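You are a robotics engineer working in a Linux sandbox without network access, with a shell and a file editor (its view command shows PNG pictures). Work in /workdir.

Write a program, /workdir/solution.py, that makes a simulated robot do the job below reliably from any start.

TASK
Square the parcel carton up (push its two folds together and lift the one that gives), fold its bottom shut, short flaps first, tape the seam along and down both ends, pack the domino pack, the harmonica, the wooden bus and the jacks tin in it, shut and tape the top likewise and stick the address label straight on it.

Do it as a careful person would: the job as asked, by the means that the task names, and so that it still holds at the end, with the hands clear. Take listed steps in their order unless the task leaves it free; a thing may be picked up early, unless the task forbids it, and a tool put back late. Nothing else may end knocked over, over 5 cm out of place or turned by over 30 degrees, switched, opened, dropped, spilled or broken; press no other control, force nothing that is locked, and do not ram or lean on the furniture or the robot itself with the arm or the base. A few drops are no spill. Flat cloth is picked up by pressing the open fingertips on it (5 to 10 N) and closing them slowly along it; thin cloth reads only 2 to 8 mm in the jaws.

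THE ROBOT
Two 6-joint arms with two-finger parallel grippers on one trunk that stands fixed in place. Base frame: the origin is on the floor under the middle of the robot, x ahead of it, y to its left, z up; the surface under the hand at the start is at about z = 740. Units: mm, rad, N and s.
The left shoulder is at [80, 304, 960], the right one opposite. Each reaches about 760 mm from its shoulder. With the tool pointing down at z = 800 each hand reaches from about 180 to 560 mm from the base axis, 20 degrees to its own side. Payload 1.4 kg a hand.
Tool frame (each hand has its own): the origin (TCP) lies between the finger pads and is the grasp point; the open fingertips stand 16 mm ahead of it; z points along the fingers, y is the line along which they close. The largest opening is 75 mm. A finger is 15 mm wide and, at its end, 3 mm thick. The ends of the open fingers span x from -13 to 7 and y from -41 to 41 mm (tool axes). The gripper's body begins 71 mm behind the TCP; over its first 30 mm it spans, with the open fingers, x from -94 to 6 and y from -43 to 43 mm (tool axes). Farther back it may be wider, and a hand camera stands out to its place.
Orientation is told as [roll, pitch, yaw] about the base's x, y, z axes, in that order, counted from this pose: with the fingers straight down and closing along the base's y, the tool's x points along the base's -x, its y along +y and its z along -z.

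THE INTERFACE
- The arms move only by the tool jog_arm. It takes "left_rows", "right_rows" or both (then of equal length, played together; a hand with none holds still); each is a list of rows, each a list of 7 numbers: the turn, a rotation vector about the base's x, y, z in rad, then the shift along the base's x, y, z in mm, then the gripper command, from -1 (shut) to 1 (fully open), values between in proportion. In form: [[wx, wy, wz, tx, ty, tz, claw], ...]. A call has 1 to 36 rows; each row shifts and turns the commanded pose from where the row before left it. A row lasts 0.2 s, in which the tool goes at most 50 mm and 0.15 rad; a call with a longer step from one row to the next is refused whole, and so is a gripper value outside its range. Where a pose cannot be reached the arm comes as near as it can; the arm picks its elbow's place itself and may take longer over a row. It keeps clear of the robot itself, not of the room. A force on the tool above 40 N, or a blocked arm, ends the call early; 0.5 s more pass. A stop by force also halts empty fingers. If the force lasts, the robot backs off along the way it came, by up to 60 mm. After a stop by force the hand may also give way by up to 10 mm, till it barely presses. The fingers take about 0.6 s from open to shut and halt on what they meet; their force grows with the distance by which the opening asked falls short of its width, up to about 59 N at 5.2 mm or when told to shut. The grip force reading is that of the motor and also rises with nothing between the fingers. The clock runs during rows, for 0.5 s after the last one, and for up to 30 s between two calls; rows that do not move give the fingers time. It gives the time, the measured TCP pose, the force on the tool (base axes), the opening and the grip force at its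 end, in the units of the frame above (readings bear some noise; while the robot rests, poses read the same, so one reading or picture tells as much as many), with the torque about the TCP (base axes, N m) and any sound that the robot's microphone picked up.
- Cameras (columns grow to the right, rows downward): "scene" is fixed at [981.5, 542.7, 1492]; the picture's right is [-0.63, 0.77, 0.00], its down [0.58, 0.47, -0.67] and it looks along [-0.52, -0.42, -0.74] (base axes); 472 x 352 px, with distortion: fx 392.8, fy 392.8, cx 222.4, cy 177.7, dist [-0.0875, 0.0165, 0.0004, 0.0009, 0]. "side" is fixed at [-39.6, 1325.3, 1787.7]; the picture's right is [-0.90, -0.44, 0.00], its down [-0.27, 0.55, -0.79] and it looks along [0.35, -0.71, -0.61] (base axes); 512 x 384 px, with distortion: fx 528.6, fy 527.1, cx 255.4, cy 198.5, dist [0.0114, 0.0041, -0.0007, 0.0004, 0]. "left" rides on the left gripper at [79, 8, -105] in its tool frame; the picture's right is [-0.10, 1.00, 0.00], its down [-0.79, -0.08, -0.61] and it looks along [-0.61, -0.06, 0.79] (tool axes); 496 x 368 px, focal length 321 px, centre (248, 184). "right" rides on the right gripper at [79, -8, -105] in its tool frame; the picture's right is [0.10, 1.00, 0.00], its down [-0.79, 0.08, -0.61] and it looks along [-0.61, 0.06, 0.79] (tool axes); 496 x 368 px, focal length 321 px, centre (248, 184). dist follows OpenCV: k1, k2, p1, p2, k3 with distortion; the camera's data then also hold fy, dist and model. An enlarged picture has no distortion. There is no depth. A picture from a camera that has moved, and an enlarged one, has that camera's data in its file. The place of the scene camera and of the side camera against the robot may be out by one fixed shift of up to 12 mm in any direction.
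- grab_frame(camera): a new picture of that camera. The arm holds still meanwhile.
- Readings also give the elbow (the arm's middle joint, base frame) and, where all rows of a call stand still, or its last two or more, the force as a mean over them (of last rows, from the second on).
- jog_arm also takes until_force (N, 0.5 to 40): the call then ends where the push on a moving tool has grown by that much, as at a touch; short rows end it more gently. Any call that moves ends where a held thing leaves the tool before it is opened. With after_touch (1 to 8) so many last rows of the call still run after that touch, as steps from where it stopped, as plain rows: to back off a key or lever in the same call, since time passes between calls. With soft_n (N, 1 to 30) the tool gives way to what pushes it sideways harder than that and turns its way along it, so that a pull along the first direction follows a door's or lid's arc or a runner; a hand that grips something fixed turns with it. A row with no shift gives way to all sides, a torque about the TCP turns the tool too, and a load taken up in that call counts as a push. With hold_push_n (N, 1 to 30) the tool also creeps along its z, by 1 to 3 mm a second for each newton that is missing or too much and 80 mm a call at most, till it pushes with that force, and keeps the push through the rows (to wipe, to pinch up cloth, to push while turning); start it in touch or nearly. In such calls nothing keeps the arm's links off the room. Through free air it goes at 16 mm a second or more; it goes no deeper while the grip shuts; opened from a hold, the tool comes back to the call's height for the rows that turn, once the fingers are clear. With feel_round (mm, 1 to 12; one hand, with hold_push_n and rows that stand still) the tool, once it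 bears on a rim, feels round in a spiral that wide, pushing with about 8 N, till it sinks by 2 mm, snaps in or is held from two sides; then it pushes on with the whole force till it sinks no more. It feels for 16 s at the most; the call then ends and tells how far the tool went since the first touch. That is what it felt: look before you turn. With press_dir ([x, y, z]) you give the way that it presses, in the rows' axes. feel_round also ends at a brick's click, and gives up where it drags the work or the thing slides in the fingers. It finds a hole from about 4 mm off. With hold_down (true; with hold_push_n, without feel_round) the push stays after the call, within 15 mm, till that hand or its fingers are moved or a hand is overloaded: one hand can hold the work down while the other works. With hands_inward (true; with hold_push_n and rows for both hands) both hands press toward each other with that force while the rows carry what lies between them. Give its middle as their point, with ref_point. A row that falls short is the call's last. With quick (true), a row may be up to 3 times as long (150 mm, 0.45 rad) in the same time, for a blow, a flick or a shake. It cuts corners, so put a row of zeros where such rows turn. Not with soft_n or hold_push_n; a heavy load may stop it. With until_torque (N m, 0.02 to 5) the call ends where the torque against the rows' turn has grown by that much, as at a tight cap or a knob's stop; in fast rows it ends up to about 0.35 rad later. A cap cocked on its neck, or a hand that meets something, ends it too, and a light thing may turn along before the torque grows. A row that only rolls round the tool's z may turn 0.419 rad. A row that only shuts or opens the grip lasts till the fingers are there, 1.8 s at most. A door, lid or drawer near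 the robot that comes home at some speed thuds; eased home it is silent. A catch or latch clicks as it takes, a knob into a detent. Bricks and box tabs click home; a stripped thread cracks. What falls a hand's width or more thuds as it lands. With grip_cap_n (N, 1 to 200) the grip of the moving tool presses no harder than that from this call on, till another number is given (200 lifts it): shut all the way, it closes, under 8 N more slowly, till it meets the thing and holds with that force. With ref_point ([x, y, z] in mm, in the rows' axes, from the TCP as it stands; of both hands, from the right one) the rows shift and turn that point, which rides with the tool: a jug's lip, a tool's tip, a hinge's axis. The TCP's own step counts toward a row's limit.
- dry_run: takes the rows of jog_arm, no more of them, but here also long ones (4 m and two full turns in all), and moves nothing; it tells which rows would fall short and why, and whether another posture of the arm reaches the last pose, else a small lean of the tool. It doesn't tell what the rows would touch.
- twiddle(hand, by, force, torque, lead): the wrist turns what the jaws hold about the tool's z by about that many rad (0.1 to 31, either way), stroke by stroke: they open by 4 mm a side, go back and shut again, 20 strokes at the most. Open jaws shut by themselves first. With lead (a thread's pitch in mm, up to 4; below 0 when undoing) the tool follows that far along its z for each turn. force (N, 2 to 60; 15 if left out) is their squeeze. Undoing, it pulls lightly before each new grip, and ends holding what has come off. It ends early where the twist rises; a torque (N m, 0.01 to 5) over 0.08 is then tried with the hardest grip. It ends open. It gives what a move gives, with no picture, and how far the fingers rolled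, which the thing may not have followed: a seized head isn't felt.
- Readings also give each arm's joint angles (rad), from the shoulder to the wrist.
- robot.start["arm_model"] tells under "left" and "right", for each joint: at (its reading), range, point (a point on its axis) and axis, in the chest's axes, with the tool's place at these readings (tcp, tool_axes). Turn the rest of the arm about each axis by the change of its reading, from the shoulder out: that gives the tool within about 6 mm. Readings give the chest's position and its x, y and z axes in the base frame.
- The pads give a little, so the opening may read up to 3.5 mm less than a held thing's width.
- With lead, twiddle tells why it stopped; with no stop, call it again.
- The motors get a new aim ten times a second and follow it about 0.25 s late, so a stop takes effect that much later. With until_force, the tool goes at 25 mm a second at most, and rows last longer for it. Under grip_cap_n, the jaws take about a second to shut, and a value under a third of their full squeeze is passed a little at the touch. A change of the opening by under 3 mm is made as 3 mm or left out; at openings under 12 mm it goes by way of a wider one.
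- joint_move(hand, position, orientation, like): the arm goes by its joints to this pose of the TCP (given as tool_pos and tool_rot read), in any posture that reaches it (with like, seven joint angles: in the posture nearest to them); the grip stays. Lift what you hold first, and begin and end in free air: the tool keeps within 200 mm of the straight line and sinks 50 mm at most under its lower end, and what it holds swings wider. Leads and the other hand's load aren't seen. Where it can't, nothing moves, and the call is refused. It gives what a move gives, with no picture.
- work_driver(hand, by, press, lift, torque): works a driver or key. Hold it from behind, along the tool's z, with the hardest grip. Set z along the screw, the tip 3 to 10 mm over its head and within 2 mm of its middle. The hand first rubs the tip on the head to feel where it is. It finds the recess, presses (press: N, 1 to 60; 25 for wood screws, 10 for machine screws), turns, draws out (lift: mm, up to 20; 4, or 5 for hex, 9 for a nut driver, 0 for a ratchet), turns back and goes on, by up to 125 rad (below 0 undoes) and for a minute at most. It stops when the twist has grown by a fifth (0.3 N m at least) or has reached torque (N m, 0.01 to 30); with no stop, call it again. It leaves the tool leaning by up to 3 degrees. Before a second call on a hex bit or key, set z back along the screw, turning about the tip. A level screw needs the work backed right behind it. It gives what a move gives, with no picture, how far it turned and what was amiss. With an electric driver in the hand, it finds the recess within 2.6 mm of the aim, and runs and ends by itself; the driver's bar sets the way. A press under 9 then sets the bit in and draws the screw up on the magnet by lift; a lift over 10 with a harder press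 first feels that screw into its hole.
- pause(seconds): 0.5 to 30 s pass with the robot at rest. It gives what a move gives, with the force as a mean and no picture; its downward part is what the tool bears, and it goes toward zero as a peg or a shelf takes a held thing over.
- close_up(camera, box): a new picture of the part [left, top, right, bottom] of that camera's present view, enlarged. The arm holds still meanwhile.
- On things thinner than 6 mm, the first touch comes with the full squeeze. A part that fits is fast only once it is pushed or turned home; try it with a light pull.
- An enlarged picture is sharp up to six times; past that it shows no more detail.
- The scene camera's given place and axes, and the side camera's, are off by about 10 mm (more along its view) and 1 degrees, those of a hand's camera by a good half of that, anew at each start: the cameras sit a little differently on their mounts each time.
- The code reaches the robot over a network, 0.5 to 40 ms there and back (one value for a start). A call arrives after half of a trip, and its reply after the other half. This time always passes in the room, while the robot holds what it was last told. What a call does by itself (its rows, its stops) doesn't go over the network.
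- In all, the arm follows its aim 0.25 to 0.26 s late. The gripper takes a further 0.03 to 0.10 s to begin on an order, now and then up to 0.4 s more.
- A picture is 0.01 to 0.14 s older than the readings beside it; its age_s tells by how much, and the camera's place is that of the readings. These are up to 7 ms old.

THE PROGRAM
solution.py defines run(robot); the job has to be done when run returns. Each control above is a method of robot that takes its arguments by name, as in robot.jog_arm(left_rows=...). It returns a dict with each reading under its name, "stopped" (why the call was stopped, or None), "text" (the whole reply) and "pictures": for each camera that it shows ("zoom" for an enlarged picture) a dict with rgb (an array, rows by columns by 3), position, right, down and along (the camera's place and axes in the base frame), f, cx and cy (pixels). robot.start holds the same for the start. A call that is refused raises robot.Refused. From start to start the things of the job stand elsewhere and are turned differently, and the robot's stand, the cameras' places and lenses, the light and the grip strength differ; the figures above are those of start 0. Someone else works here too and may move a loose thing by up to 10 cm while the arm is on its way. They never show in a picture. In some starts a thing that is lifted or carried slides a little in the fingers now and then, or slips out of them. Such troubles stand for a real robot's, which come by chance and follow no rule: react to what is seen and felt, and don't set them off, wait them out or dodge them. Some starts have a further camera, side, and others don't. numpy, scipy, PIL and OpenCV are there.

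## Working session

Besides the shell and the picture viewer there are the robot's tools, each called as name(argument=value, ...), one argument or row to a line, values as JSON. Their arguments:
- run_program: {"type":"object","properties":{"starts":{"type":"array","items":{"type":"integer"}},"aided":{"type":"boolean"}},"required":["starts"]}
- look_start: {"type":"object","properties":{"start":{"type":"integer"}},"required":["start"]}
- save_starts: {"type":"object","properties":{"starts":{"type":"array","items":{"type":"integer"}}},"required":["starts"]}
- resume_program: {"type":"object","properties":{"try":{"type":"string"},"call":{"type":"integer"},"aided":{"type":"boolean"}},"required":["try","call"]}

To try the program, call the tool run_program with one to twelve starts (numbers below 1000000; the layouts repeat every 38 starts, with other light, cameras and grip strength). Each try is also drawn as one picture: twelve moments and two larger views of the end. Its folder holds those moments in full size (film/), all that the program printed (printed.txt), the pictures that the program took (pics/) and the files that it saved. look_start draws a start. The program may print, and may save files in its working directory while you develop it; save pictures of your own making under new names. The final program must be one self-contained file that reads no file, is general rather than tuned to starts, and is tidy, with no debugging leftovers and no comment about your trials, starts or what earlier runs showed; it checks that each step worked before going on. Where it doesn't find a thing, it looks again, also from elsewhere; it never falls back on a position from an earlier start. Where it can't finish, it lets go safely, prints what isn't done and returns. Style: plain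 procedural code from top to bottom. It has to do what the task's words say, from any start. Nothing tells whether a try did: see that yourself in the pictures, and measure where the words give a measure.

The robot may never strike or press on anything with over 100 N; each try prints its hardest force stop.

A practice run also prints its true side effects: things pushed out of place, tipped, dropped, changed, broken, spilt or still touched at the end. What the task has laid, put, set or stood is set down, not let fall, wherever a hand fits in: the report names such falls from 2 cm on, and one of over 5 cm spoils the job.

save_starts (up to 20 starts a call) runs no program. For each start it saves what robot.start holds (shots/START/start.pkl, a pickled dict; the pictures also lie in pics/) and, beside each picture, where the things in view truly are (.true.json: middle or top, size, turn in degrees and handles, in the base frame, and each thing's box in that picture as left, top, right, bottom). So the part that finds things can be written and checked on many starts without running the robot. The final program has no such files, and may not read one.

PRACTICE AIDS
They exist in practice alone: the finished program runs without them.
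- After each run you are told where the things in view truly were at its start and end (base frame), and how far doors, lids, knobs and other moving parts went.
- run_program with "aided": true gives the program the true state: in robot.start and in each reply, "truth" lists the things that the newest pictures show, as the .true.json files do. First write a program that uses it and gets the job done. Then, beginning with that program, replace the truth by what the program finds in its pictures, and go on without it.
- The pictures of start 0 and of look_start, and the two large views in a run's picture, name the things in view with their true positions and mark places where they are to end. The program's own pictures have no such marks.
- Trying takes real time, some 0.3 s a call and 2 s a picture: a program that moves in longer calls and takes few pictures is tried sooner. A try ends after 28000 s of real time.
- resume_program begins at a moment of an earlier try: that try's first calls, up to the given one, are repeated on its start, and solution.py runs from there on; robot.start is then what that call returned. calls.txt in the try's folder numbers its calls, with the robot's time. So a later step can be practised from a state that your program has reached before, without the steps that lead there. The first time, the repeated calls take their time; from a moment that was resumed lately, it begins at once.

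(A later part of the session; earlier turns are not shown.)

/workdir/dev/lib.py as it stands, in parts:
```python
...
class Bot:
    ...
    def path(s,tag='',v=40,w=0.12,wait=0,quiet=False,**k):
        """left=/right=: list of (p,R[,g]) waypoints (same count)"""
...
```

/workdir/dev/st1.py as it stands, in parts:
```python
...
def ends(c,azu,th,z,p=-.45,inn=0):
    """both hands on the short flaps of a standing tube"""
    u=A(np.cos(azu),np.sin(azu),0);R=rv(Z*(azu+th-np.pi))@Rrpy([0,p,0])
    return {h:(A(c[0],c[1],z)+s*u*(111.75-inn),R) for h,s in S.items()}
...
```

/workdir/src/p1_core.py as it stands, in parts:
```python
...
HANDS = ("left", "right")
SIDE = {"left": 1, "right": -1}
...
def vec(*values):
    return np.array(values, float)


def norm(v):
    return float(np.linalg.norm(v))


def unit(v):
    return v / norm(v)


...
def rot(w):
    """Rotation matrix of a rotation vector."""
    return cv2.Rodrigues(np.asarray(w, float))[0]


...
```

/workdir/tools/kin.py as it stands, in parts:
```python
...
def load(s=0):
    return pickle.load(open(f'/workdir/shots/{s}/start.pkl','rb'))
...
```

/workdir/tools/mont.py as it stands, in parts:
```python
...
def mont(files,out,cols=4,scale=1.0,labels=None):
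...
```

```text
truly, at the end (base frame, mm): parcel carton middle [405.0, -22.0, 796.0], turned 22.0 degrees; domino pack middle [441.0, -91.0, 770.0], turned 27.0 degrees; parcel carton inside top [433.0, -94.0, 757.0], turned 22.0 degrees; harmonica middle [455.0, -135.0, 766.0], turned 23.0 degrees; wooden bus middle [421.0, -53.0, 767.0], turned -155.0 degrees; jacks tin middle [445.0, -94.0, 798.0], turned -20.0 degrees; address label middle [429.0, -66.0, 844.0], turned -66.0 degrees; red tape gun middle [491.0, -307.0, 778.0], turned -1.0 degrees; parcel carton left top flap middle [367.0, -118.0, 836.0], turned to 93.0 degrees (shut 90.0, open 0.0); parcel carton back top flap middle [453.0, -128.0, 842.0], turned to 90.3 degrees (shut 90.0, open 0.0); parcel carton left wall middle [332.0, -134.0, 796.0], turned to 87.7 degrees (shut 90.0, open 0.0); parcel carton back wall middle [467.0, -163.0, 796.0], turned to 92.3 degrees (shut 90.0, open 0.0); teal painting shirt middle [481.0, 579.0, 772.0], its own corners (two of the hem, then the upper outer ends) [[396.0, 565.0, 742.0], [473.0, 583.0, 741.0], [529.0, 481.0, 741.0], [424.0, 653.0, 741.0]], the middle of its top edge [571.0, 552.0, 742.0], 20% lying open; label feeder middle [610.0, 303.0, 786.0], turned -90.0 degrees; parcel carton front top flap middle [419.0, -58.0, 842.0], turned to 90.4 degrees (shut 90.0, open 0.0); parcel carton left bottom flap middle [367.0, -118.0, 754.0], turned to 89.7 degrees (shut 90.0, open 0.0)
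truly, parts that move: parcel carton back bottom flap turns from 90 (shut) to 0 (open) degrees: 0 at the start, -5.1 to 90.5 on the way, 90 at the end; parcel carton front bottom flap turns from 90 (shut) to 0 (open) degrees: 0 at the start, -0.7 to 90.4 on the way, 90 at the end; parcel carton right bottom flap turns from 90 (shut) to 0 (open) degrees: -0 at the start, -0 to 156.3 on the way, 89.9 at the end; parcel carton left bottom flap turns from 90 (shut) to 0 (open) degrees: 0 at the start, 0 to 156.1 on the way, 89.7 at the end; parcel carton back wall turns from 90 (shut) to 0 (open) degrees: 178 at the start, 49.8 to 178 on the way, 92.3 at the end; parcel carton left wall turns from 90 (shut) to 0 (open) degrees: 2 at the start, 2 to 130.2 on the way, 87.7 at the end; parcel carton back top flap turns from 90 (shut) to 0 (open) degrees: 0 at the start, -0.5 to 90.4 on the way, 90.3 at the end; parcel carton left top flap turns from 90 (shut) to 0 (open) degrees: 0 at the start, 0 to 155.7 on the way, 93 at the end
Could not raise the fold: the fold has not stayed up
The carton has slipped from the fingertips.
The label lies 2 degrees off the seam's line.
The parcel is packed, taped and labelled.

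start 118: the program ran to its end; ended at 1201 s after 411 calls; force stops 0; side effects: none; picture: runs/102_start118/film.png
truly, at the start (base frame, mm): parcel carton middle [455.0, 105.0, 751.0], turned -90.0 degrees; domino pack middle [312.0, 396.0, 763.0], turned -157.0 degrees; parcel carton inside top [415.0, 105.0, 827.0], turned -90.0 degrees; harmonica middle [306.0, 283.0, 759.0], turned 11.0 degrees; wooden bus middle [540.0, -407.0, 764.0], turned -173.0 degrees; jacks tin middle [515.0, 456.0, 763.0], turned -170.0 degrees; address label middle [523.0, 340.0, 824.0], turned -90.0 degrees; parcel carton back bottom flap middle [371.0, -45.0, 760.0], turned to 0.0 degrees (shut 90.0, open 0.0); parcel carton front bottom flap middle [371.0, 105.0, 751.0], turned to 0.0 degrees (shut 90.0, open 0.0); parcel carton left bottom flap middle [375.0, 140.0, 757.0], turned to 0.0 degrees (shut 90.0, open 0.0); parcel carton back wall middle [455.0, -45.0, 760.0], turned to 178.0 degrees (shut 90.0, open 0.0); packing board middle [455.0, 30.0, 744.0], turned -90.0 degrees; parcel carton left wall middle [455.0, 140.0, 757.0], turned to 2.0 degrees (shut 90.0, open 0.0); label feeder middle [556.0, 340.0, 786.0], turned -90.0 degrees; parcel carton back top flap middle [539.0, -45.0, 760.0], turned to 0.0 degrees (shut 90.0, open 0.0); parcel carton front top flap middle [539.0, 105.0, 751.0], turned to 0.0 degrees (shut 90.0, open 0.0)
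truly, at the end (base frame, mm): parcel carton middle [420.0, -15.0, 796.0], turned 20.0 degrees; domino pack middle [450.0, -86.0, 770.0], turned -160.0 degrees; parcel carton inside top [446.0, -87.0, 757.0], turned 20.0 degrees; harmonica middle [463.0, -130.0, 766.0], turned 21.0 degrees; wooden bus middle [434.0, -43.0, 767.0], turned -158.0 degrees; address label middle [444.0, -63.0, 844.0], turned -71.0 degrees; red tape gun middle [432.0, -265.0, 778.0], turned 0.0 degrees; parcel carton left top flap middle [379.0, -110.0, 837.0], turned to 92.0 degrees (shut 90.0, open 0.0); label feeder middle [556.0, 340.0, 786.0], turned -90.0 degrees; parcel carton back top flap middle [465.0, -121.0, 842.0], turned to 90.3 degrees (shut 90.0, open 0.0); parcel carton left wall middle [344.0, -124.0, 796.0], turned to 87.4 degrees (shut 90.0, open 0.0); parcel carton back wall middle [478.0, -157.0, 796.0], turned to 92.6 degrees (shut 90.0, open 0.0); teal painting shirt middle [431.0, 629.0, 772.0], its own corners (two of the hem, then the upper outer ends) [[346.0, 615.0, 742.0], [423.0, 633.0, 741.0], [479.0, 531.0, 741.0], [374.0, 703.0, 741.0]], the middle of its top edge [521.0, 602.0, 742.0], 20% lying open; parcel carton front top flap middle [433.0, -51.0, 842.0], turned to 90.4 degrees (shut 90.0, open 0.0); parcel carton left bottom flap middle [379.0, -110.0, 754.0], turned to 89.7 degrees (shut 90.0, open 0.0); parcel carton back bottom flap middle [465.0, -121.0, 751.0], turned to 90.0 degrees (shut 90.0, open 0.0)
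truly, parts that move: parcel carton back bottom flap turns from 90 (shut) to 0 (open) degrees: 0 at the start, -6.2 to 90.5 on the way, 90 at the end; parcel carton front bottom flap turns from 90 (shut) to 0 (open) degrees: 0 at the start, -0.6 to 90.4 on the way, 90 at the end; parcel carton left bottom flap turns from 90 (shut) to 0 (open) degrees: 0 at the start, -0.1 to 154.7 on the way, 89.7 at the end; parcel carton back wall turns from 90 (shut) to 0 (open) degrees: 178 at the start, 49.1 to 178 on the way, 92.6 at the end; parcel carton left wall turns from 90 (shut) to 0 (open) degrees: 2 at the start, 2 to 130.9 on the way, 87.4 at the end; parcel carton back top flap turns from 90 (shut) to 0 (open) degrees: 0 at the start, -2.1 to 90.4 on the way, 90.3 at the end; parcel carton front top flap turns from 90 (shut) to 0 (open) degrees: 0 at the start, 0 to 90.4 on the way, 90.4 at the end; parcel carton left top flap turns from 90 (shut) to 0 (open) degrees: 0 at the start, 0 to 154.5 on the way, 92 at the end
The label lies 0 degrees off the seam's line.
The parcel is packed, taped and labelled.

start 119: the program ran to its end; ended at 1341 s after 463 calls; force stops 0; side effects: none; picture: runs/102_start119/film.png
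truly, at the start (base frame, mm): parcel carton middle [488.0, 112.0, 751.0], turned -90.0 degrees; domino pack middle [385.0, 457.0, 763.0], turned -143.0 degrees; parcel carton inside top [449.0, 112.0, 827.0], turned -90.0 degrees; harmonica middle [343.0, 212.0, 759.0], turned 91.0 degrees; wooden bus middle [558.0, -385.0, 764.0], turned -26.0 degrees; jacks tin middle [478.0, 343.0, 763.0], turned 20.0 degrees; address label middle [556.0, 347.0, 824.0], turned -90.0 degrees; parcel carton back bottom flap middle [405.0, -38.0, 760.0], turned to 0.0 degrees (shut 90.0, open 0.0); parcel carton front bottom flap middle [404.0, 112.0, 751.0], turned to 0.0 degrees (shut 90.0, open 0.0); parcel carton left bottom flap middle [408.0, 147.0, 757.0], turned to 0.0 degrees (shut 90.0, open 0.0); parcel carton back wall middle [489.0, -38.0, 760.0], turned to 178.0 degrees (shut 90.0, open 0.0); packing board middle [488.0, 37.0, 744.0], turned -90.0 degrees; parcel carton left wall middle [488.0, 147.0, 757.0], turned to 2.0 degrees (shut 90.0, open 0.0); parcel carton back top flap middle [572.0, -38.0, 760.0], turned to 0.0 degrees (shut 90.0, open 0.0); teal painting shirt middle [481.0, 629.0, 772.0], its own corners (two of the hem, then the upper outer ends) [[396.0, 615.0, 742.0], [473.0, 633.0, 741.0], [529.0, 531.0, 741.0], [424.0, 703.0, 741.0]], the middle of its top edge [571.0, 602.0, 742.0], 20% lying open; parcel carton right top flap middle [569.0, -73.0, 753.0], turned to -0.0 degrees (shut 90.0, open 0.0)
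truly, at the end (base frame, mm): parcel carton middle [429.0, -30.0, 796.0], turned 22.0 degrees; domino pack middle [463.0, -100.0, 770.0], turned -158.0 degrees; parcel carton inside top [458.0, -101.0, 757.0], turned 22.0 degrees; harmonica middle [482.0, -141.0, 766.0], turned 22.0 degrees; wooden bus middle [446.0, -61.0, 767.0], turned 24.0 degrees; jacks tin middle [469.0, -101.0, 798.0], turned -27.0 degrees; address label middle [452.0, -73.0, 844.0], turned -69.0 degrees; parcel carton left top flap middle [392.0, -126.0, 836.0], turned to 93.2 degrees (shut 90.0, open 0.0); red tape gun middle [471.0, -259.0, 778.0], turned 0.0 degrees; parcel carton left wall middle [357.0, -142.0, 796.0], turned to 87.4 degrees (shut 90.0, open 0.0); parcel carton back top flap middle [478.0, -135.0, 842.0], turned to 90.3 degrees (shut 90.0, open 0.0); parcel carton back wall middle [492.0, -170.0, 796.0], turned to 92.6 degrees (shut 90.0, open 0.0); label feeder middle [589.0, 347.0, 786.0], turned -90.0 degrees; parcel carton front top flap middle [443.0, -66.0, 842.0], turned to 90.4 degrees (shut 90.0, open 0.0); parcel carton left bottom flap middle [392.0, -126.0, 754.0], turned to 89.7 degrees (shut 90.0, open 0.0); teal painting shirt middle [481.0, 629.0, 772.0], its own corners (two of the hem, then the upper outer ends) [[396.0, 615.0, 742.0], [473.0, 633.0, 741.0], [529.0, 531.0, 741.0], [424.0, 703.0, 741.0]], the middle of its top edge [571.0, 602.0, 742.0], 20% lying open
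truly, parts that move: parcel carton back bottom flap turns from 90 (shut) to 0 (open) degrees: 0 at the start, -5.4 to 90.4 on the way, 90 at the end; parcel carton front bottom flap turns from 90 (shut) to 0 (open) degrees: 0 at the start, -0.6 to 90.4 on the way, 90 at the end; parcel carton left bottom flap turns from 90 (shut) to 0 (open) degrees: 0 at the start, -1.6 to 155.8 on the way, 89.7 at the end; parcel carton back wall turns from 90 (shut) to 0 (open) degrees: 178 at the start, 49.2 to 178 on the way, 92.6 at the end; parcel carton left wall turns from 90 (shut) to 0 (open) degrees: 2 at the start, 2 to 130.8 on the way, 87.4 at the end; parcel carton back top flap turns from 90 (shut) to 0 (open) degrees: 0 at the start, -0.8 to 90.4 on the way, 90.3 at the end; parcel carton right top flap turns from 90 (shut) to 0 (open) degrees: -0 at the start, -0 to 154.8 on the way, 92.2 at the end; parcel carton left top flap turns from 90 (shut) to 0 (open) degrees: 0 at the start, 0 to 156.1 on the way, 93.2 at the end
Could not tape the top: stopped in row 5 (right hand): the held thing left the tool; the commanded pose is now the measured one
The gun has slipped from the fingers.
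The label lies 1 degrees off the seam's line.
The parcel is packed, taped and labelled.

start 120: the program ran to its end; ended at 1226 s after 422 calls; force stops 0; side effects: none; picture: runs/102_start120/film.png
truly, at the start (base frame, mm): parcel carton middle [510.0, 103.0, 751.0], turned -89.0 degrees; domino pack middle [319.0, 341.0, 761.0], turned -89.0 degrees; parcel carton inside top [471.0, 102.0, 827.0], turned -89.0 degrees; harmonica middle [435.0, 293.0, 759.0], turned 67.0 degrees; wooden bus middle [640.0, -388.0, 764.0], turned 170.0 degrees; jacks tin middle [488.0, 468.0, 763.0], turned -95.0 degrees; address label middle [575.0, 338.0, 824.0], turned -89.0 degrees; parcel carton left bottom flap middle [430.0, 137.0, 757.0], turned to 0.0 degrees (shut 90.0, open 0.0); parcel carton back bottom flap middle [429.0, -48.0, 760.0], turned to 0.0 degrees (shut 90.0, open 0.0); parcel carton right bottom flap middle [433.0, -83.0, 753.0], turned to -0.0 degrees (shut 90.0, open 0.0); parcel carton front bottom flap middle [427.0, 101.0, 751.0], turned to 0.0 degrees (shut 90.0, open 0.0); parcel carton left wall middle [510.0, 138.0, 757.0], turned to 2.0 degrees (shut 90.0, open 0.0); parcel carton back wall middle [512.0, -47.0, 760.0], turned to 178.0 degrees (shut 90.0, open 0.0); packing board middle [511.0, 28.0, 744.0], turned -89.0 degrees; parcel carton left top flap middle [590.0, 139.0, 757.0], turned to 0.0 degrees (shut 90.0, open 0.0); label feeder middle [608.0, 339.0, 786.0], turned -89.0 degrees
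truly, at the end (base frame, mm): parcel carton middle [451.0, -9.0, 796.0], turned 18.0 degrees; domino pack middle [482.0, -83.0, 770.0], turned -162.0 degrees; parcel carton inside top [474.0, -82.0, 757.0], turned 18.0 degrees; harmonica middle [494.0, -122.0, 766.0], turned 18.0 degrees; wooden bus middle [464.0, -41.0, 767.0], turned -162.0 degrees; jacks tin middle [480.0, -78.0, 798.0], turned -117.0 degrees; address label middle [479.0, -53.0, 844.0], turned -69.0 degrees; red tape gun middle [499.0, -269.0, 778.0], turned 1.0 degrees; parcel carton left top flap middle [406.0, -102.0, 836.0], turned to 93.2 degrees (shut 90.0, open 0.0); parcel carton left wall middle [370.0, -115.0, 796.0], turned to 87.4 degrees (shut 90.0, open 0.0); parcel carton back top flap middle [492.0, -117.0, 842.0], turned to 90.2 degrees (shut 90.0, open 0.0); parcel carton back wall middle [503.0, -153.0, 796.0], turned to 92.6 degrees (shut 90.0, open 0.0); label feeder middle [609.0, 339.0, 786.0], turned -89.0 degrees; teal painting shirt middle [481.0, 629.0, 772.0], its own corners (two of the hem, then the upper outer ends) [[396.0, 615.0, 742.0], [473.0, 633.0, 741.0], [529.0, 531.0, 741.0], [424.0, 703.0, 741.0]], the middle of its top edge [571.0, 602.0, 742.0], 20% lying open; parcel carton left bottom flap middle [406.0, -102.0, 754.0], turned to 89.7 degrees (shut 90.0, open 0.0); parcel carton front top flap middle [462.0, -45.0, 842.0], turned to 90.4 degrees (shut 90.0, open 0.0)
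truly, parts that move: parcel carton left bottom flap turns from 90 (shut) to 0 (open) degrees: 0 at the start, -1.5 to 155.7 on the way, 89.7 at the end; parcel carton back bottom flap turns from 90 (shut) to 0 (open) degrees: 0 at the start, -8.1 to 90.5 on the way, 90 at the end; parcel carton right bottom flap turns from 90 (shut) to 0 (open) degrees: -0 at the start, -0.6 to 156.2 on the way, 89.9 at the end; parcel carton front bottom flap turns from 90 (shut) to 0 (open) degrees: 0 at the start, -0.9 to 90.4 on the way, 90 at the end; parcel carton left wall turns from 90 (shut) to 0 (open) degrees: 2 at the start, 2 to 131.8 on the way, 87.4 at the end; parcel carton back wall turns from 90 (shut) to 0 (open) degrees: 178 at the start, 48.2 to 178 on the way, 92.6 at the end; parcel carton left top flap turns from 90 (shut) to 0 (open) degrees: 0 at the start, 0 to 156 on the way, 93.2 at the end; parcel carton right wall turns from 90 (shut) to 0 (open) degrees: 2 at the start, 2 to 131.8 on the way, 87.4 at the end
The label lies 3 degrees off the seam's line.
The parcel is packed, taped and labelled.

start 121: the program ran to its end; ended at 1234 s after 426 calls; force stops 0; side effects: none; picture: runs/102_start121/film.png
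truly, at the start (base frame, mm): parcel carton middle [490.0, 146.0, 751.0], turned -100.0 degrees; domino pack middle [393.0, 511.0, 763.0], turned -15.0 degrees; parcel carton inside top [451.0, 153.0, 827.0], turned -100.0 degrees; harmonica middle [372.0, 359.0, 759.0], turned 104.0 degrees; wooden bus middle [542.0, -334.0, 764.0], turned 3.0 degrees; jacks tin middle [494.0, 369.0, 763.0], turned -81.0 degrees; address label middle [572.0, 405.0, 824.0], turned -89.0 degrees; parcel carton back bottom flap middle [380.0, 14.0, 760.0], turned to 0.0 degrees (shut 90.0, open 0.0); parcel carton back wall middle [462.0, -1.0, 760.0], turned to 178.0 degrees (shut 90.0, open 0.0); parcel carton front bottom flap middle [407.0, 161.0, 751.0], turned to 0.0 degrees (shut 90.0, open 0.0); parcel carton left bottom flap middle [417.0, 195.0, 757.0], turned to 0.0 degrees (shut 90.0, open 0.0); parcel carton back top flap middle [545.0, -16.0, 760.0], turned to 0.0 degrees (shut 90.0, open 0.0); packing board middle [507.0, 94.0, 744.0], turned -89.0 degrees; red tape gun middle [494.0, -207.0, 778.0], turned 3.0 degrees; parcel carton left wall middle [496.0, 181.0, 757.0], turned to 2.0 degrees (shut 90.0, open 0.0); parcel carton front top flap middle [572.0, 131.0, 751.0], turned to 0.0 degrees (shut 90.0, open 0.0)
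truly, at the end (base frame, mm): parcel carton middle [435.0, 55.0, 796.0], turned 16.0 degrees; domino pack middle [459.0, -18.0, 770.0], turned 18.0 degrees; parcel carton inside top [456.0, -18.0, 757.0], turned 16.0 degrees; harmonica middle [469.0, -62.0, 766.0], turned 15.0 degrees; jacks tin middle [466.0, -17.0, 798.0], turned 46.0 degrees; address label middle [456.0, 10.0, 844.0], turned -77.0 degrees; red tape gun middle [492.0, -200.0, 778.0], turned 1.0 degrees; label feeder middle [605.0, 405.0, 786.0], turned -89.0 degrees; parcel carton left top flap middle [388.0, -37.0, 836.0], turned to 93.4 degrees (shut 90.0, open 0.0); parcel carton back top flap middle [474.0, -53.0, 842.0], turned to 90.3 degrees (shut 90.0, open 0.0); parcel carton back wall middle [484.0, -90.0, 796.0], turned to 92.6 degrees (shut 90.0, open 0.0); parcel carton left wall middle [352.0, -49.0, 796.0], turned to 87.4 degrees (shut 90.0, open 0.0); teal painting shirt middle [481.0, 679.0, 772.0], its own corners (two of the hem, then the upper outer ends) [[396.0, 665.0, 742.0], [473.0, 683.0, 741.0], [529.0, 581.0, 741.0], [424.0, 753.0, 741.0]], the middle of its top edge [571.0, 652.0, 742.0], 20% lying open; parcel carton front top flap middle [445.0, 19.0, 842.0], turned to 90.4 degrees (shut 90.0, open 0.0)
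truly, parts that move: parcel carton back bottom flap turns from 90 (shut) to 0 (open) degrees: 0 at the start, -5.2 to 90.4 on the way, 90 at the end; parcel carton back wall turns from 90 (shut) to 0 (open) degrees: 178 at the start, 48.5 to 178 on the way, 92.6 at the end; parcel carton front bottom flap turns from 90 (shut) to 0 (open) degrees: 0 at the start, -0.5 to 90.4 on the way, 90 at the end; parcel carton left bottom flap turns from 90 (shut) to 0 (open) degrees: 0 at the start, -0.3 to 154.4 on the way, 89.7 at the end; parcel carton back top flap turns from 90 (shut) to 0 (open) degrees: 0 at the start, -2.6 to 90.4 on the way, 90.3 at the end; parcel carton left wall turns from 90 (shut) to 0 (open) degrees: 2 at the start, 2 to 131.5 on the way, 87.4 at the end; parcel carton front top flap turns from 90 (shut) to 0 (open) degrees: 0 at the start, 0 to 90.4 on the way, 90.4 at the end; parcel carton left top flap turns from 90 (shut) to 0 (open) degrees: 0 at the start, 0 to 156.2 on the way, 93.4 at the end
The label lies 4 degrees off the seam's line.
The parcel is packed, taped and labelled.

start 122: the program ran to its end; ended at 1268 s after 437 calls; force stops 0; side effects: none; picture: runs/102_start122/film.png
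truly, at the start (base frame, mm): parcel carton middle [460.0, 7.0, 751.0], turned -91.0 degrees; domino pack middle [360.0, 336.0, 763.0], turned -15.0 degrees; parcel carton inside top [420.0, 7.0, 827.0], turned -91.0 degrees; harmonica middle [304.0, 18.0, 759.0], turned 97.0 degrees; wooden bus middle [570.0, -515.0, 764.0], turned -41.0 degrees; jacks tin middle [476.0, 356.0, 763.0], turned 163.0 degrees; address label middle [533.0, 240.0, 824.0], turned -91.0 degrees; parcel carton back bottom flap middle [373.0, -141.0, 760.0], turned to 0.0 degrees (shut 90.0, open 0.0); parcel carton back wall middle [456.0, -143.0, 760.0], turned to 178.0 degrees (shut 90.0, open 0.0); parcel carton front bottom flap middle [376.0, 8.0, 751.0], turned to 0.0 degrees (shut 90.0, open 0.0); packing board middle [458.0, -68.0, 744.0], turned -91.0 degrees; parcel carton left bottom flap middle [381.0, 43.0, 757.0], turned to 0.0 degrees (shut 90.0, open 0.0); teal painting shirt middle [431.0, 529.0, 772.0], its own corners (two of the hem, then the upper outer ends) [[346.0, 515.0, 742.0], [423.0, 533.0, 741.0], [479.0, 431.0, 741.0], [374.0, 603.0, 741.0]], the middle of its top edge [521.0, 502.0, 742.0], 20% lying open; parcel carton left wall middle [461.0, 42.0, 757.0], turned to 2.0 degrees (shut 90.0, open 0.0); parcel carton back top flap middle [540.0, -145.0, 760.0], turned to 0.0 degrees (shut 90.0, open 0.0); parcel carton front top flap middle [544.0, 5.0, 751.0], turned to 0.0 degrees (shut 90.0, open 0.0)
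truly, at the end (base frame, mm): parcel carton middle [443.0, -27.0, 796.0], turned 19.0 degrees; domino pack middle [474.0, -101.0, 770.0], turned 20.0 degrees; parcel carton inside top [468.0, -100.0, 757.0], turned 19.0 degrees; harmonica middle [485.0, -143.0, 766.0], turned -162.0 degrees; wooden bus middle [458.0, -56.0, 767.0], turned 23.0 degrees; jacks tin middle [477.0, -98.0, 798.0], turned 138.0 degrees; address label middle [461.0, -65.0, 844.0], turned -70.0 degrees; red tape gun middle [438.0, -375.0, 778.0], turned -1.0 degrees; teal painting shirt middle [431.0, 529.0, 772.0], its own corners (two of the hem, then the upper outer ends) [[346.0, 515.0, 742.0], [423.0, 533.0, 741.0], [479.0, 431.0, 741.0], [374.0, 603.0, 741.0]], the middle of its top edge [521.0, 502.0, 742.0], 20% lying open; parcel carton left top flap middle [401.0, -121.0, 837.0], turned to 91.3 degrees (shut 90.0, open 0.0); parcel carton left wall middle [365.0, -135.0, 796.0], turned to 87.4 degrees (shut 90.0, open 0.0); parcel carton back top flap middle [487.0, -135.0, 842.0], turned to 90.3 degrees (shut 90.0, open 0.0); parcel carton back wall middle [499.0, -171.0, 796.0], turned to 92.6 degrees (shut 90.0, open 0.0); label feeder middle [566.0, 239.0, 786.0], turned -91.0 degrees; parcel carton front top flap middle [456.0, -64.0, 842.0], turned to 90.3 degrees (shut 90.0, open 0.0); parcel carton left bottom flap middle [401.0, -121.0, 754.0], turned to 89.7 degrees (shut 90.0, open 0.0)
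truly, parts that move: parcel carton back bottom flap turns from 90 (shut) to 0 (open) degrees: 0 at the start, -4.8 to 90.4 on the way, 90 at the end; parcel carton back wall turns from 90 (shut) to 0 (open) degrees: 178 at the start, 48.3 to 178 on the way, 92.6 at the end; parcel carton front bottom flap turns from 90 (shut) to 0 (open) degrees: 0 at the start, -0.7 to 90.4 on the way, 90 at the end; parcel carton left bottom flap turns from 90 (shut) to 0 (open) degrees: 0 at the start, -0.8 to 156.6 on the way, 89.7 at the end; parcel carton left wall turns from 90 (shut) to 0 (open) degrees: 2 at the start, 2 to 131.7 on the way, 87.4 at the end; parcel carton back top flap turns from 90 (shut) to 0 (open) degrees: 0 at the start, -0.4 to 90.4 on the way, 90.3 at the end; parcel carton front top flap turns from 90 (shut) to 0 (open) degrees: 0 at the start, 0 to 90.4 on the way, 90.3 at the end; parcel carton left top flap turns from 90 (shut) to 0 (open) degrees: 0 at the start, 0 to 153.4 on the way, 91.3 at the end
The label lies 2 degrees off the seam's line.
The parcel is packed, taped and labelled.

start 123: the program ran to its end; ended at 1251 s after 426 calls; force stops 0; side effects: none; picture: runs/102_start123/film.png
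truly, at the start (base frame, mm): parcel carton middle [500.0, -9.0, 751.0], turned -91.0 degrees; domino pack middle [440.0, 317.0, 763.0], turned -3.0 degrees; parcel carton inside top [460.0, -8.0, 827.0], turned -91.0 degrees; harmonica middle [316.0, 110.0, 758.0], turned -104.0 degrees; wooden bus middle [420.0, -513.0, 764.0], turned -133.0 degrees; jacks tin middle [462.0, 240.0, 763.0], turned -103.0 degrees; address label middle [571.0, 225.0, 824.0], turned -91.0 degrees; parcel carton back bottom flap middle [414.0, -157.0, 760.0], turned to 0.0 degrees (shut 90.0, open 0.0); parcel carton right bottom flap middle [417.0, -193.0, 753.0], turned to -0.0 degrees (shut 90.0, open 0.0); parcel carton front bottom flap middle [416.0, -8.0, 751.0], turned to 0.0 degrees (shut 90.0, open 0.0); parcel carton left bottom flap middle [421.0, 27.0, 757.0], turned to 0.0 degrees (shut 90.0, open 0.0); parcel carton back wall middle [498.0, -159.0, 760.0], turned to 178.0 degrees (shut 90.0, open 0.0); parcel carton right wall middle [497.0, -194.0, 753.0], turned to 2.0 degrees (shut 90.0, open 0.0); packing board middle [499.0, -84.0, 744.0], turned -91.0 degrees; teal painting shirt middle [481.0, 529.0, 772.0], its own corners (two of the hem, then the upper outer ends) [[396.0, 515.0, 742.0], [473.0, 533.0, 741.0], [529.0, 431.0, 741.0], [424.0, 603.0, 741.0]], the middle of its top edge [571.0, 502.0, 742.0], 20% lying open; parcel carton left wall middle [501.0, 26.0, 757.0], turned to 2.0 degrees (shut 90.0, open 0.0)
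truly, at the end (base frame, mm): parcel carton middle [433.0, -29.0, 796.0], turned 22.0 degrees; domino pack middle [474.0, -103.0, 770.0], turned 23.0 degrees; parcel carton inside top [462.0, -100.0, 757.0], turned 22.0 degrees; harmonica middle [489.0, -143.0, 766.0], turned -157.0 degrees; wooden bus middle [451.0, -60.0, 767.0], turned -157.0 degrees; jacks tin middle [474.0, -101.0, 798.0], turned 31.0 degrees; address label middle [454.0, -73.0, 844.0], turned -70.0 degrees; red tape gun middle [481.0, -386.0, 778.0], turned 1.0 degrees; parcel carton left top flap middle [396.0, -125.0, 836.0], turned to 93.2 degrees (shut 90.0, open 0.0); teal painting shirt middle [481.0, 529.0, 772.0], its own corners (two of the hem, then the upper outer ends) [[396.0, 515.0, 742.0], [473.0, 533.0, 741.0], [529.0, 431.0, 741.0], [424.0, 603.0, 741.0]], the middle of its top edge [571.0, 502.0, 742.0], 20% lying open; parcel carton left wall middle [362.0, -141.0, 796.0], turned to 87.6 degrees (shut 90.0, open 0.0); parcel carton back top flap middle [483.0, -134.0, 842.0], turned to 90.3 degrees (shut 90.0, open 0.0); parcel carton back wall middle [497.0, -169.0, 796.0], turned to 92.4 degrees (shut 90.0, open 0.0); parcel carton front top flap middle [448.0, -64.0, 842.0], turned to 90.4 degrees (shut 90.0, open 0.0); parcel carton left bottom flap middle [396.0, -125.0, 754.0], turned to 89.7 degrees (shut 90.0, open 0.0); label feeder middle [605.0, 225.0, 786.0], turned -91.0 degrees
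truly, parts that move: parcel carton back bottom flap turns from 90 (shut) to 0 (open) degrees: 0 at the start, -5.7 to 90.4 on the way, 90 at the end; parcel carton right bottom flap turns from 90 (shut) to 0 (open) degrees: -0 at the start, -0 to 156 on the way, 89.7 at the end; parcel carton front bottom flap turns from 90 (shut) to 0 (open) degrees: 0 at the start, -0.8 to 90.4 on the way, 90 at the end; parcel carton left bottom flap turns from 90 (shut) to 0 (open) degrees: 0 at the start, -0.9 to 156.5 on the way, 89.7 at the end; parcel carton back wall turns from 90 (shut) to 0 (open) degrees: 178 at the start, 49.7 to 178 on the way, 92.4 at the end; parcel carton right wall turns from 90 (shut) to 0 (open) degrees: 2 at the start, 2 to 130.3 on the way, 87.6 at the end; parcel carton left wall turns from 90 (shut) to 0 (open) degrees: 2 at the start, 2 to 130.3 on the way, 87.6 at the end; parcel carton back top flap turns from 90 (shut) to 0 (open) degrees: 0 at the start, -0.7 to 90.4 on the way, 90.3 at the end
The label lies 2 degrees off the seam's line.
The parcel is packed, taped and labelled.
```

```bash
cd /workdir; cp solution.py old/solution_run102.py; ls runs/102_start114 runs/102_start114/film; ls runs/102_start114/pics | wc -l;  ls runs/102_start114/pics | tail -4; python3 -c "
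import cv2;print(cv2.imread('runs/102_start114/film.png').shape)"; tail -3 runs/102_start114/calls.txt | cut -c1-200
```

```text
runs/102_start114:
calls.txt
film
film.png
pics
printed.txt
solution.py

runs/102_start114/film:
00_0s.png
01_40s.png
02_85s.png
03_135s.png
04_207s.png
05_305s.png
06_387s.png
07_540s.png
08_753s.png
09_940s.png
10_1102s.png
11_1282s.png
184
495_left.json
495_left.png
496_right.json
496_right.png
(1000, 1280, 3)
441 1269.1 s grab_frame
442 1276.7 s jog_arm
443 1282.2 s jog_arm
```

```bash
cd /workdir; cat tools/mont.py; cat > tools/ends.py <<'E'
"""python tools/ends.py RUNGLOB -> last two program pictures per run (label views)"""
import sys,glob;sys.path.insert(0,'/workdir/tools');import cv2;from mont import mont
ims=[];lab=[]
for d in sorted(glob.glob('/workdir/runs/'+sys.argv[1])):
    fs=sorted(glob.glob(d+'/pics/*.png'))
    for f in fs[-int(sys.argv[2]) if len(sys.argv)>2 else -1:]:
        ims.append(cv2.resize(cv2.imread(f)[:276,62:434],(250,186),interpolation=cv2.INTER_AREA));lab.append(d.split('start')[1])
mont(ims,'/workdir/v/a.png',4,1,lab)
E
python3 tools/ends.py '102_*'
```

```text
import sys,cv2,numpy as np
def mont(files,out,cols=4,scale=1.0,labels=None):
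    ims=[]
    for i,f in enumerate(files):
        im=cv2.imread(f) if isinstance(f,str) else f.copy()
        if im is None: im=np.zeros((100,100,3),np.uint8)
        if scale!=1: im=cv2.resize(im,None,fx=scale,fy=scale,interpolation=cv2.INTER_AREA if scale<1 else cv2.INTER_CUBIC)
        lab=labels[i] if labels else (f[-28:] if isinstance(f,str) else '')
        cv2.putText(im,lab,(3,12),0,0.4,(0,0,0),3);cv2.putText(im,lab,(3,12),0,0.4,(0,255,255),1)
        ims.append(im)
    h=max(i.shape[0] for i in ims);w=max(i.shape[1] for i in ims)
    rows=(len(ims)+cols-1)//cols
    M=np.zeros((rows*h,cols*w,3),np.uint8)
    for k,im in enumerate(ims):
        M[k//cols*h:k//cols*h+im.shape[0],k%cols*w:k%cols*w+im.shape[1]]=im
    cv2.imwrite(out,M)
if __name__=='__main__':
    mont(sys.argv[4:],sys.argv[1],int(sys.argv[2]),float(sys.argv[3]))
```

View /workdir/v/a.png

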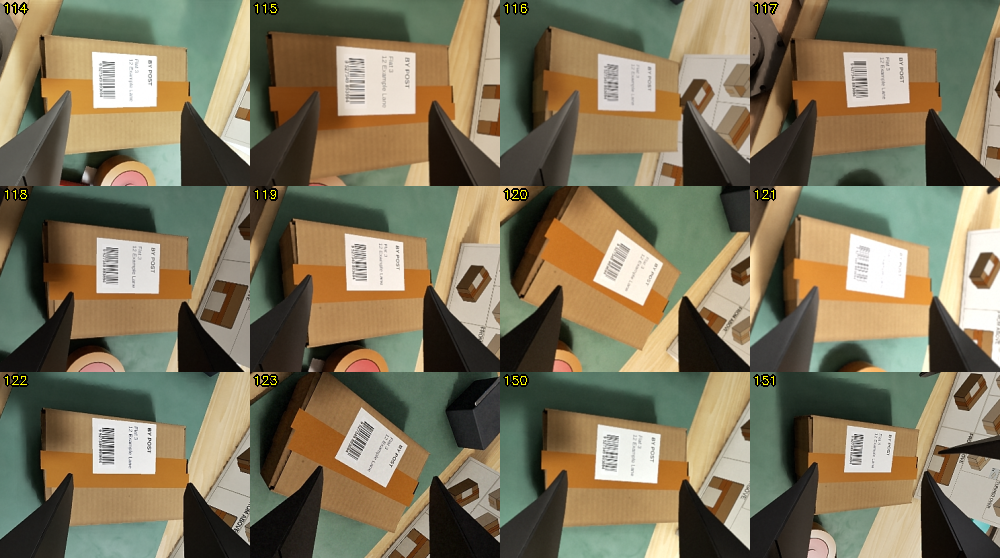

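View /workdir/runs/102_start121/film.png

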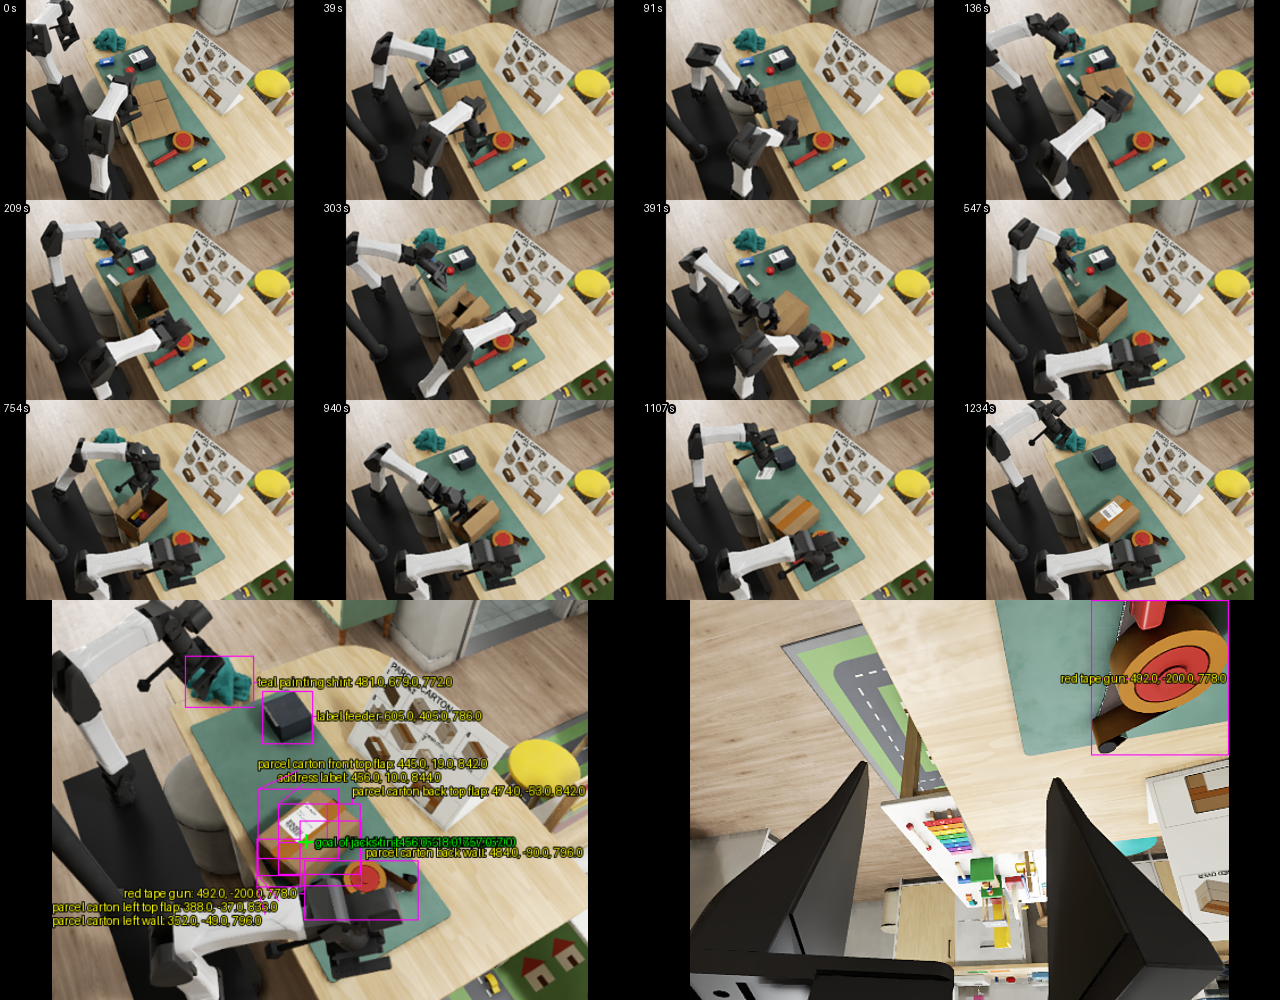

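```bash
cd /workdir; cat > tools/last.py <<'E'
"""python tools/last.py RUNGLOB -> the carton in the last film frame"""
import sys,glob;sys.path.insert(0,'/workdir/tools');import cv2,numpy as np;from mont import mont
ims=[];lab=[]
for d in sorted(glob.glob('/workdir/runs/'+sys.argv[1])):
    im=cv2.imread(sorted(glob.glob(d+'/film/*.png'))[-1]);b,g,r=np.log(im.astype('f4')+6).transpose(2,0,1)
    m=((r-g>.3)&(g-b>.3)&(r-g<.75)).astype('f4');s=cv2.blur(m,(45,45));y,x=np.unravel_index(s.argmax(),s.shape)
    h=im.shape[1]//9;c=cv2.copyMakeBorder(im,h,h,h,h,0)[y+h//4:y+h//4+h*3//2,x:x+2*h]
    ims.append(cv2.resize(c,(250,187),interpolation=cv2.INTER_CUBIC));lab.append(d.split('start')[1])
print(im.shape);mont(ims,'/workdir/v/a.png',4,1,lab)
E
python3 tools/last.py '102_*'
```

```text
(400, 640, 3)
```

View /workdir/v/a.png

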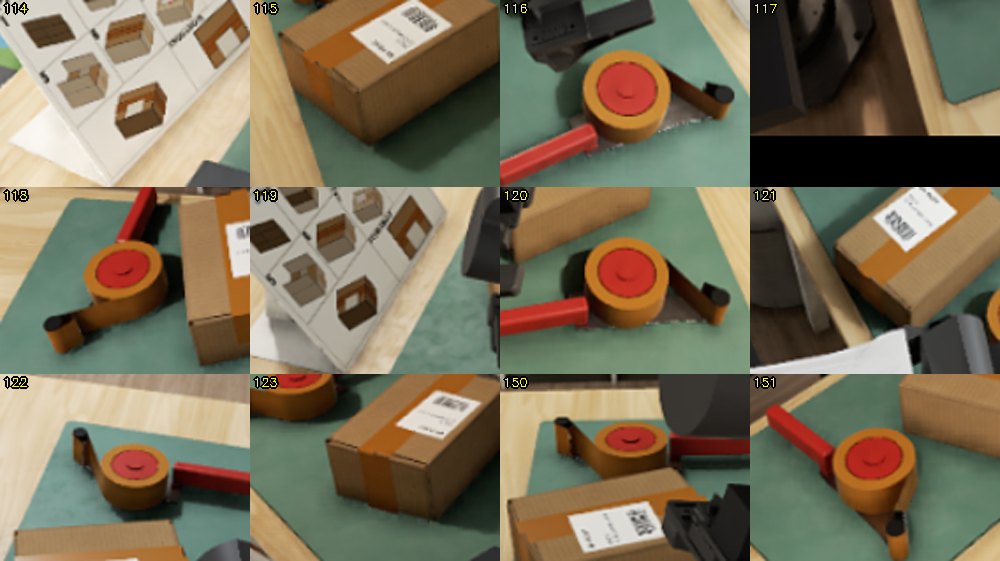

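```bash
cd /workdir; sed -n '/^def see_carton/,/^def carton_gapes/p' src/p5_carton.py | head -60; grep -n "def carton_place" -A6 src/p5_carton.py; grep -n "def present_joints" -A4 src/p1_core.py; cat > /tmp/ev.py <<'E'
import sys,glob,pickle,re,os;sys.path.insert(0,'/workdir/dev')
from dbg import *
G=load();S=G['state'];globals().update({k:G[k] for k in 'vec rot X Y Z unit norm HANDS SIDE'.split()})
G['present_joints']=lambda h:G['PARKED']
for f in sorted(glob.glob('/workdir/runs/101_start1[01][05618]/rep/*seam.pkl'))[:9]:
    R=pickle.load(open(f,'rb'));S.update(R['state']);m=G['carton_frame'](*S['carton'])[0];yaw=G['carton_place']()[2];Q=rot(Z*yaw);o=f[23:-9]+' %s %.2f'%(m.round(),yaw)
    for end in(1,-1):
      spot=m+Q@vec(end*111,0,23)
      for h in HANDS:
        S['opening'][h]=75;ot=G['OTHER'][h]
        try:
            q=G['vantage'](h,spot,260,yaw+(-SIDE[h]*2.5 if end>0 else -SIDE[h]*.4),.85,[G['arm_balls'](ot,G['PARKED'],G['tool_balls'](ot))])
            p,Rr=G['arm_at'](h,q)[:2];e=p+Rr@S['mount'][h][0];o+=' | %s%d cos %.2f d%d'%(h[0],end,unit(e-spot)@Q[:,0]*end,norm(e-spot))
        except RuntimeError: o+=' | %s%d none'%(h[0],end)
    print(o)
E
OMP_NUM_THREADS=1 timeout 500 python3 /tmp/ev.py
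```

```text
def see_carton(shear=0.0, short=0.0, long=0.0):
    """Measure the carton, which is as expected or still as last seen; the arguments tell how unsure its angles are."""
    guesses, views = [state["carton"], state["seen"]], []
    if guesses[0][0] == guesses[1][0] and (np.abs(guesses[0][1] - guesses[1][1]) < vec(30, 30, *[0.3] * 6)).all():
        guesses.pop()
    for toward, doubt in ((1.2, 1), (0.6, 4), (1.7, 6)):
        views += look({hand: carton_frame(*state["carton"])[0] + Z * 25 for hand in HANDS}, 450, toward)
        weighted, signals = zip(*map(card_signal, views))
        fits = [fit_carton(weighted, signals, *guess, vec(6, 6, 0.04, shear, short, short, long, long), doubt) for guess in guesses]
        best = max(fits, key=lambda fit: covered(weighted, signals, carton_solid(*fit)))
        report("carton", views, best, likeness(weighted, signals, carton_solid(*best)))
        if likeness(weighted, signals, carton_solid(*best)) > 0.55:
            state["carton"] = state["seen"] = best
            state["views"] = views
            expect_carton()
            return best[1]
    raise RuntimeError("the carton is not where or how it should be")


def carton_place():
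    return vec(*state["carton"][1][:2], wrap(state["carton"][1][2], np.pi))


def carton_gapes():
91:def carton_place():
92-    return vec(*state["carton"][1][:2], wrap(state["carton"][1][2], np.pi))
93-
94-
95-def carton_gapes():
96-    """Whether the latest views look into the standing carton's dark inside."""
97-    x, y, yaw = carton_place()
288:def present_joints(hand):
289-    return joints_for(hand, *read_pose(hand))[0]
290-
291-
292-def balls_gap(a, b):Traceback (most recent call last):
  File "/tmp/ev.py", line 12, in <module>
    q=G['vantage'](h,spot,260,yaw+(-SIDE[h]*2.5 if end>0 else -SIDE[h]*.4),.85,[G['arm_balls'](ot,G['PARKED'],G['tool_balls'](ot))])
                                                                                                              ~~~~~~~~~~~~~~~^^^^
  File "/workdir/src/p1_core.py", line 270, in tool_balls
    return np.vstack([hand_balls(hand, max(state["opening"][hand], jaw_width(hand))), state["load"][hand]])
                                                                   ~~~~~~~~~^^^^^^
  File "/workdir/src/p1_core.py", line 393, in jaw_width
    return state["reading"][hand + "_grip_width"]
           ~~~~~^^^^^^^^^^^
KeyError: 'reading'
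```

```bash
cd /workdir; sed -i "s/^G\['present_joints'\]=.*/&;G['jaw_width']=lambda h:75/" /tmp/ev.py; OMP_NUM_THREADS=1 timeout 500 python3 /tmp/ev.py
```

```text
100/rep/210 [ 418. -104.  870.] 0.22 | l1 cos 0.37 d260 | r1 cos -0.09 d257 | l-1 cos 0.62 d268 | r-1 cos 0.60 d262
100/rep/403 [ 449. -103.  796.] 0.29 | l1 cos 0.30 d261 | r1 cos -0.09 d257 | l-1 cos 0.62 d268 | r-1 cos 0.60 d262
101/rep/215 [416. -74. 870.] 0.32 | l1 cos 0.42 d257 | r1 cos 0.00 d212 | l-1 cos 0.59 d256 | r-1 cos 0.63 d261
101/rep/404 [461. -91. 796.] 0.34 | l1 cos 0.42 d257 | r1 cos -0.18 d266 | l-1 cos 0.59 d256 | r-1 cos 0.63 d262
105/rep/183 [421. -97. 870.] 0.22 | l1 cos 0.05 d261 | r1 cos 0.06 d205 | l-1 cos 0.61 d261 | r-1 cos 0.62 d262
105/rep/393 [450. -92. 796.] 0.36 | l1 cos 0.32 d262 | r1 cos -0.14 d259 | l-1 cos 0.61 d261 | r-1 cos 0.62 d262
106/rep/168 [409. -83. 870.] 0.29 | l1 cos 0.36 d260 | r1 cos 0.07 d206 | l-1 cos 0.61 d265 | r-1 cos 0.61 d262
106/rep/367 [ 462. -101.  796.] 0.33 | l1 cos 0.36 d261 | r1 cos -0.13 d260 | l-1 cos 0.61 d265 | r-1 cos 0.61 d262
108/rep/180 [409. -31. 870.] 0.36 | l1 cos 0.37 d264 | r1 cos 0.07 d264 | l-1 cos 0.59 d248 | r-1 cos 0.62 d253
```

```bash
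cd /workdir; cat > /tmp/ev.py <<'E'
import sys,glob,pickle,re,os;sys.path.insert(0,'/workdir/dev')
from dbg import *
from multiprocessing import Pool
G=load();S=G['state'];globals().update({k:G[k] for k in 'vec rot X Y Z unit norm HANDS SIDE'.split()})
G['present_joints']=lambda h:G['PARKED'];G['jaw_width']=lambda h:75
Rs=[pickle.load(open(f,'rb'))['state'] for f in sorted(glob.glob('/workdir/runs/101_*/rep/*seam.pkl'))]
def one(a):
    tw,st,d=a;C=[]
    for s in Rs:
        S.update(s);m=G['carton_frame'](*S['carton'])[0];yaw=G['carton_place']()[2];Q=rot(Z*yaw);spot=m+Q@vec(111,0,23);h='left';ot='right';S['opening'][h]=75
        try:
            q=G['vantage'](h,spot,d,yaw-tw,st,[G['arm_balls'](ot,G['PARKED'],G['tool_balls'](ot))])
            p,Rr=G['arm_at'](h,q)[:2];e=p+Rr@S['mount'][h][0];C.append(unit(e-spot)@Q[:,0])
        except RuntimeError: C.append(-1)
    return a,np.sort(C)[[0,1,2,5,len(C)//2,-1]].round(2)
for r in Pool(2).map(one,[(tw,st,d) for tw in(2.7,3.1) for st in(.75,.95) for d in(200,240)]): print(*r)
E
OMP_NUM_THREADS=1 timeout 560 python3 /tmp/ev.py
```

```text
(2.7, 0.75, 200) [0.1 0.2 0.2 0.2 0.4 0.6]
(2.7, 0.75, 240) [0.1 0.2 0.2 0.2 0.4 0.6]
(2.7, 0.95, 200) [0.1 0.1 0.1 0.1 0.2 0.5]
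(2.7, 0.95, 240) [0.1 0.1 0.1 0.1 0.2 0.5]
(3.1, 0.75, 200) [0.1 0.2 0.2 0.2 0.2 0.5]
(3.1, 0.75, 240) [0.1 0.2 0.2 0.2 0.2 0.5]
(3.1, 0.95, 200) [0.1 0.1 0.1 0.1 0.2 0.4]
(3.1, 0.95, 240) [0.1 0.1 0.1 0.1 0.2 0.4]
```

```bash
cd /workdir; sed -i 's/for tw in(2.7,3.1) for st in(.75,.95) for d in(200,240)/for tw in(2.0,2.2,2.4) for st in(.5,.65) for d in(220,290)/; s/return a,np.sort(C)\[\[0,1,2,5,len(C)\/\/2,-1\]\].round(2)/return a,(100*np.sort(C)[[0,1,2,5,len(C)\/\/2,-1]]).astype(int)/' /tmp/ev.py; OMP_NUM_THREADS=1 timeout 560 python3 /tmp/ev.py
```

```text
(2.0, 0.5, 220) [-5  4  4 28 32 40]
(2.0, 0.5, 290) [30 31 31 33 35 39]
(2.0, 0.65, 220) [-6 -6 -6  5 29 35]
(2.0, 0.65, 290) [27 27 27 29 31 36]
(2.2, 0.5, 220) [15 20 23 42 48 54]
(2.2, 0.5, 290) [16 17 18 21 48 54]
(2.2, 0.65, 220) [ 8  9  9 14 38 49]
(2.2, 0.65, 290) [14 14 14 16 41 49]
(2.4, 0.5, 220) [27 27 28 29 33 57]
(2.4, 0.5, 290) [30 31 31 33 35 39]
(2.4, 0.65, 220) [22 23 25 29 31 59]
(2.4, 0.65, 290) [27 27 27 29 31 36]
```

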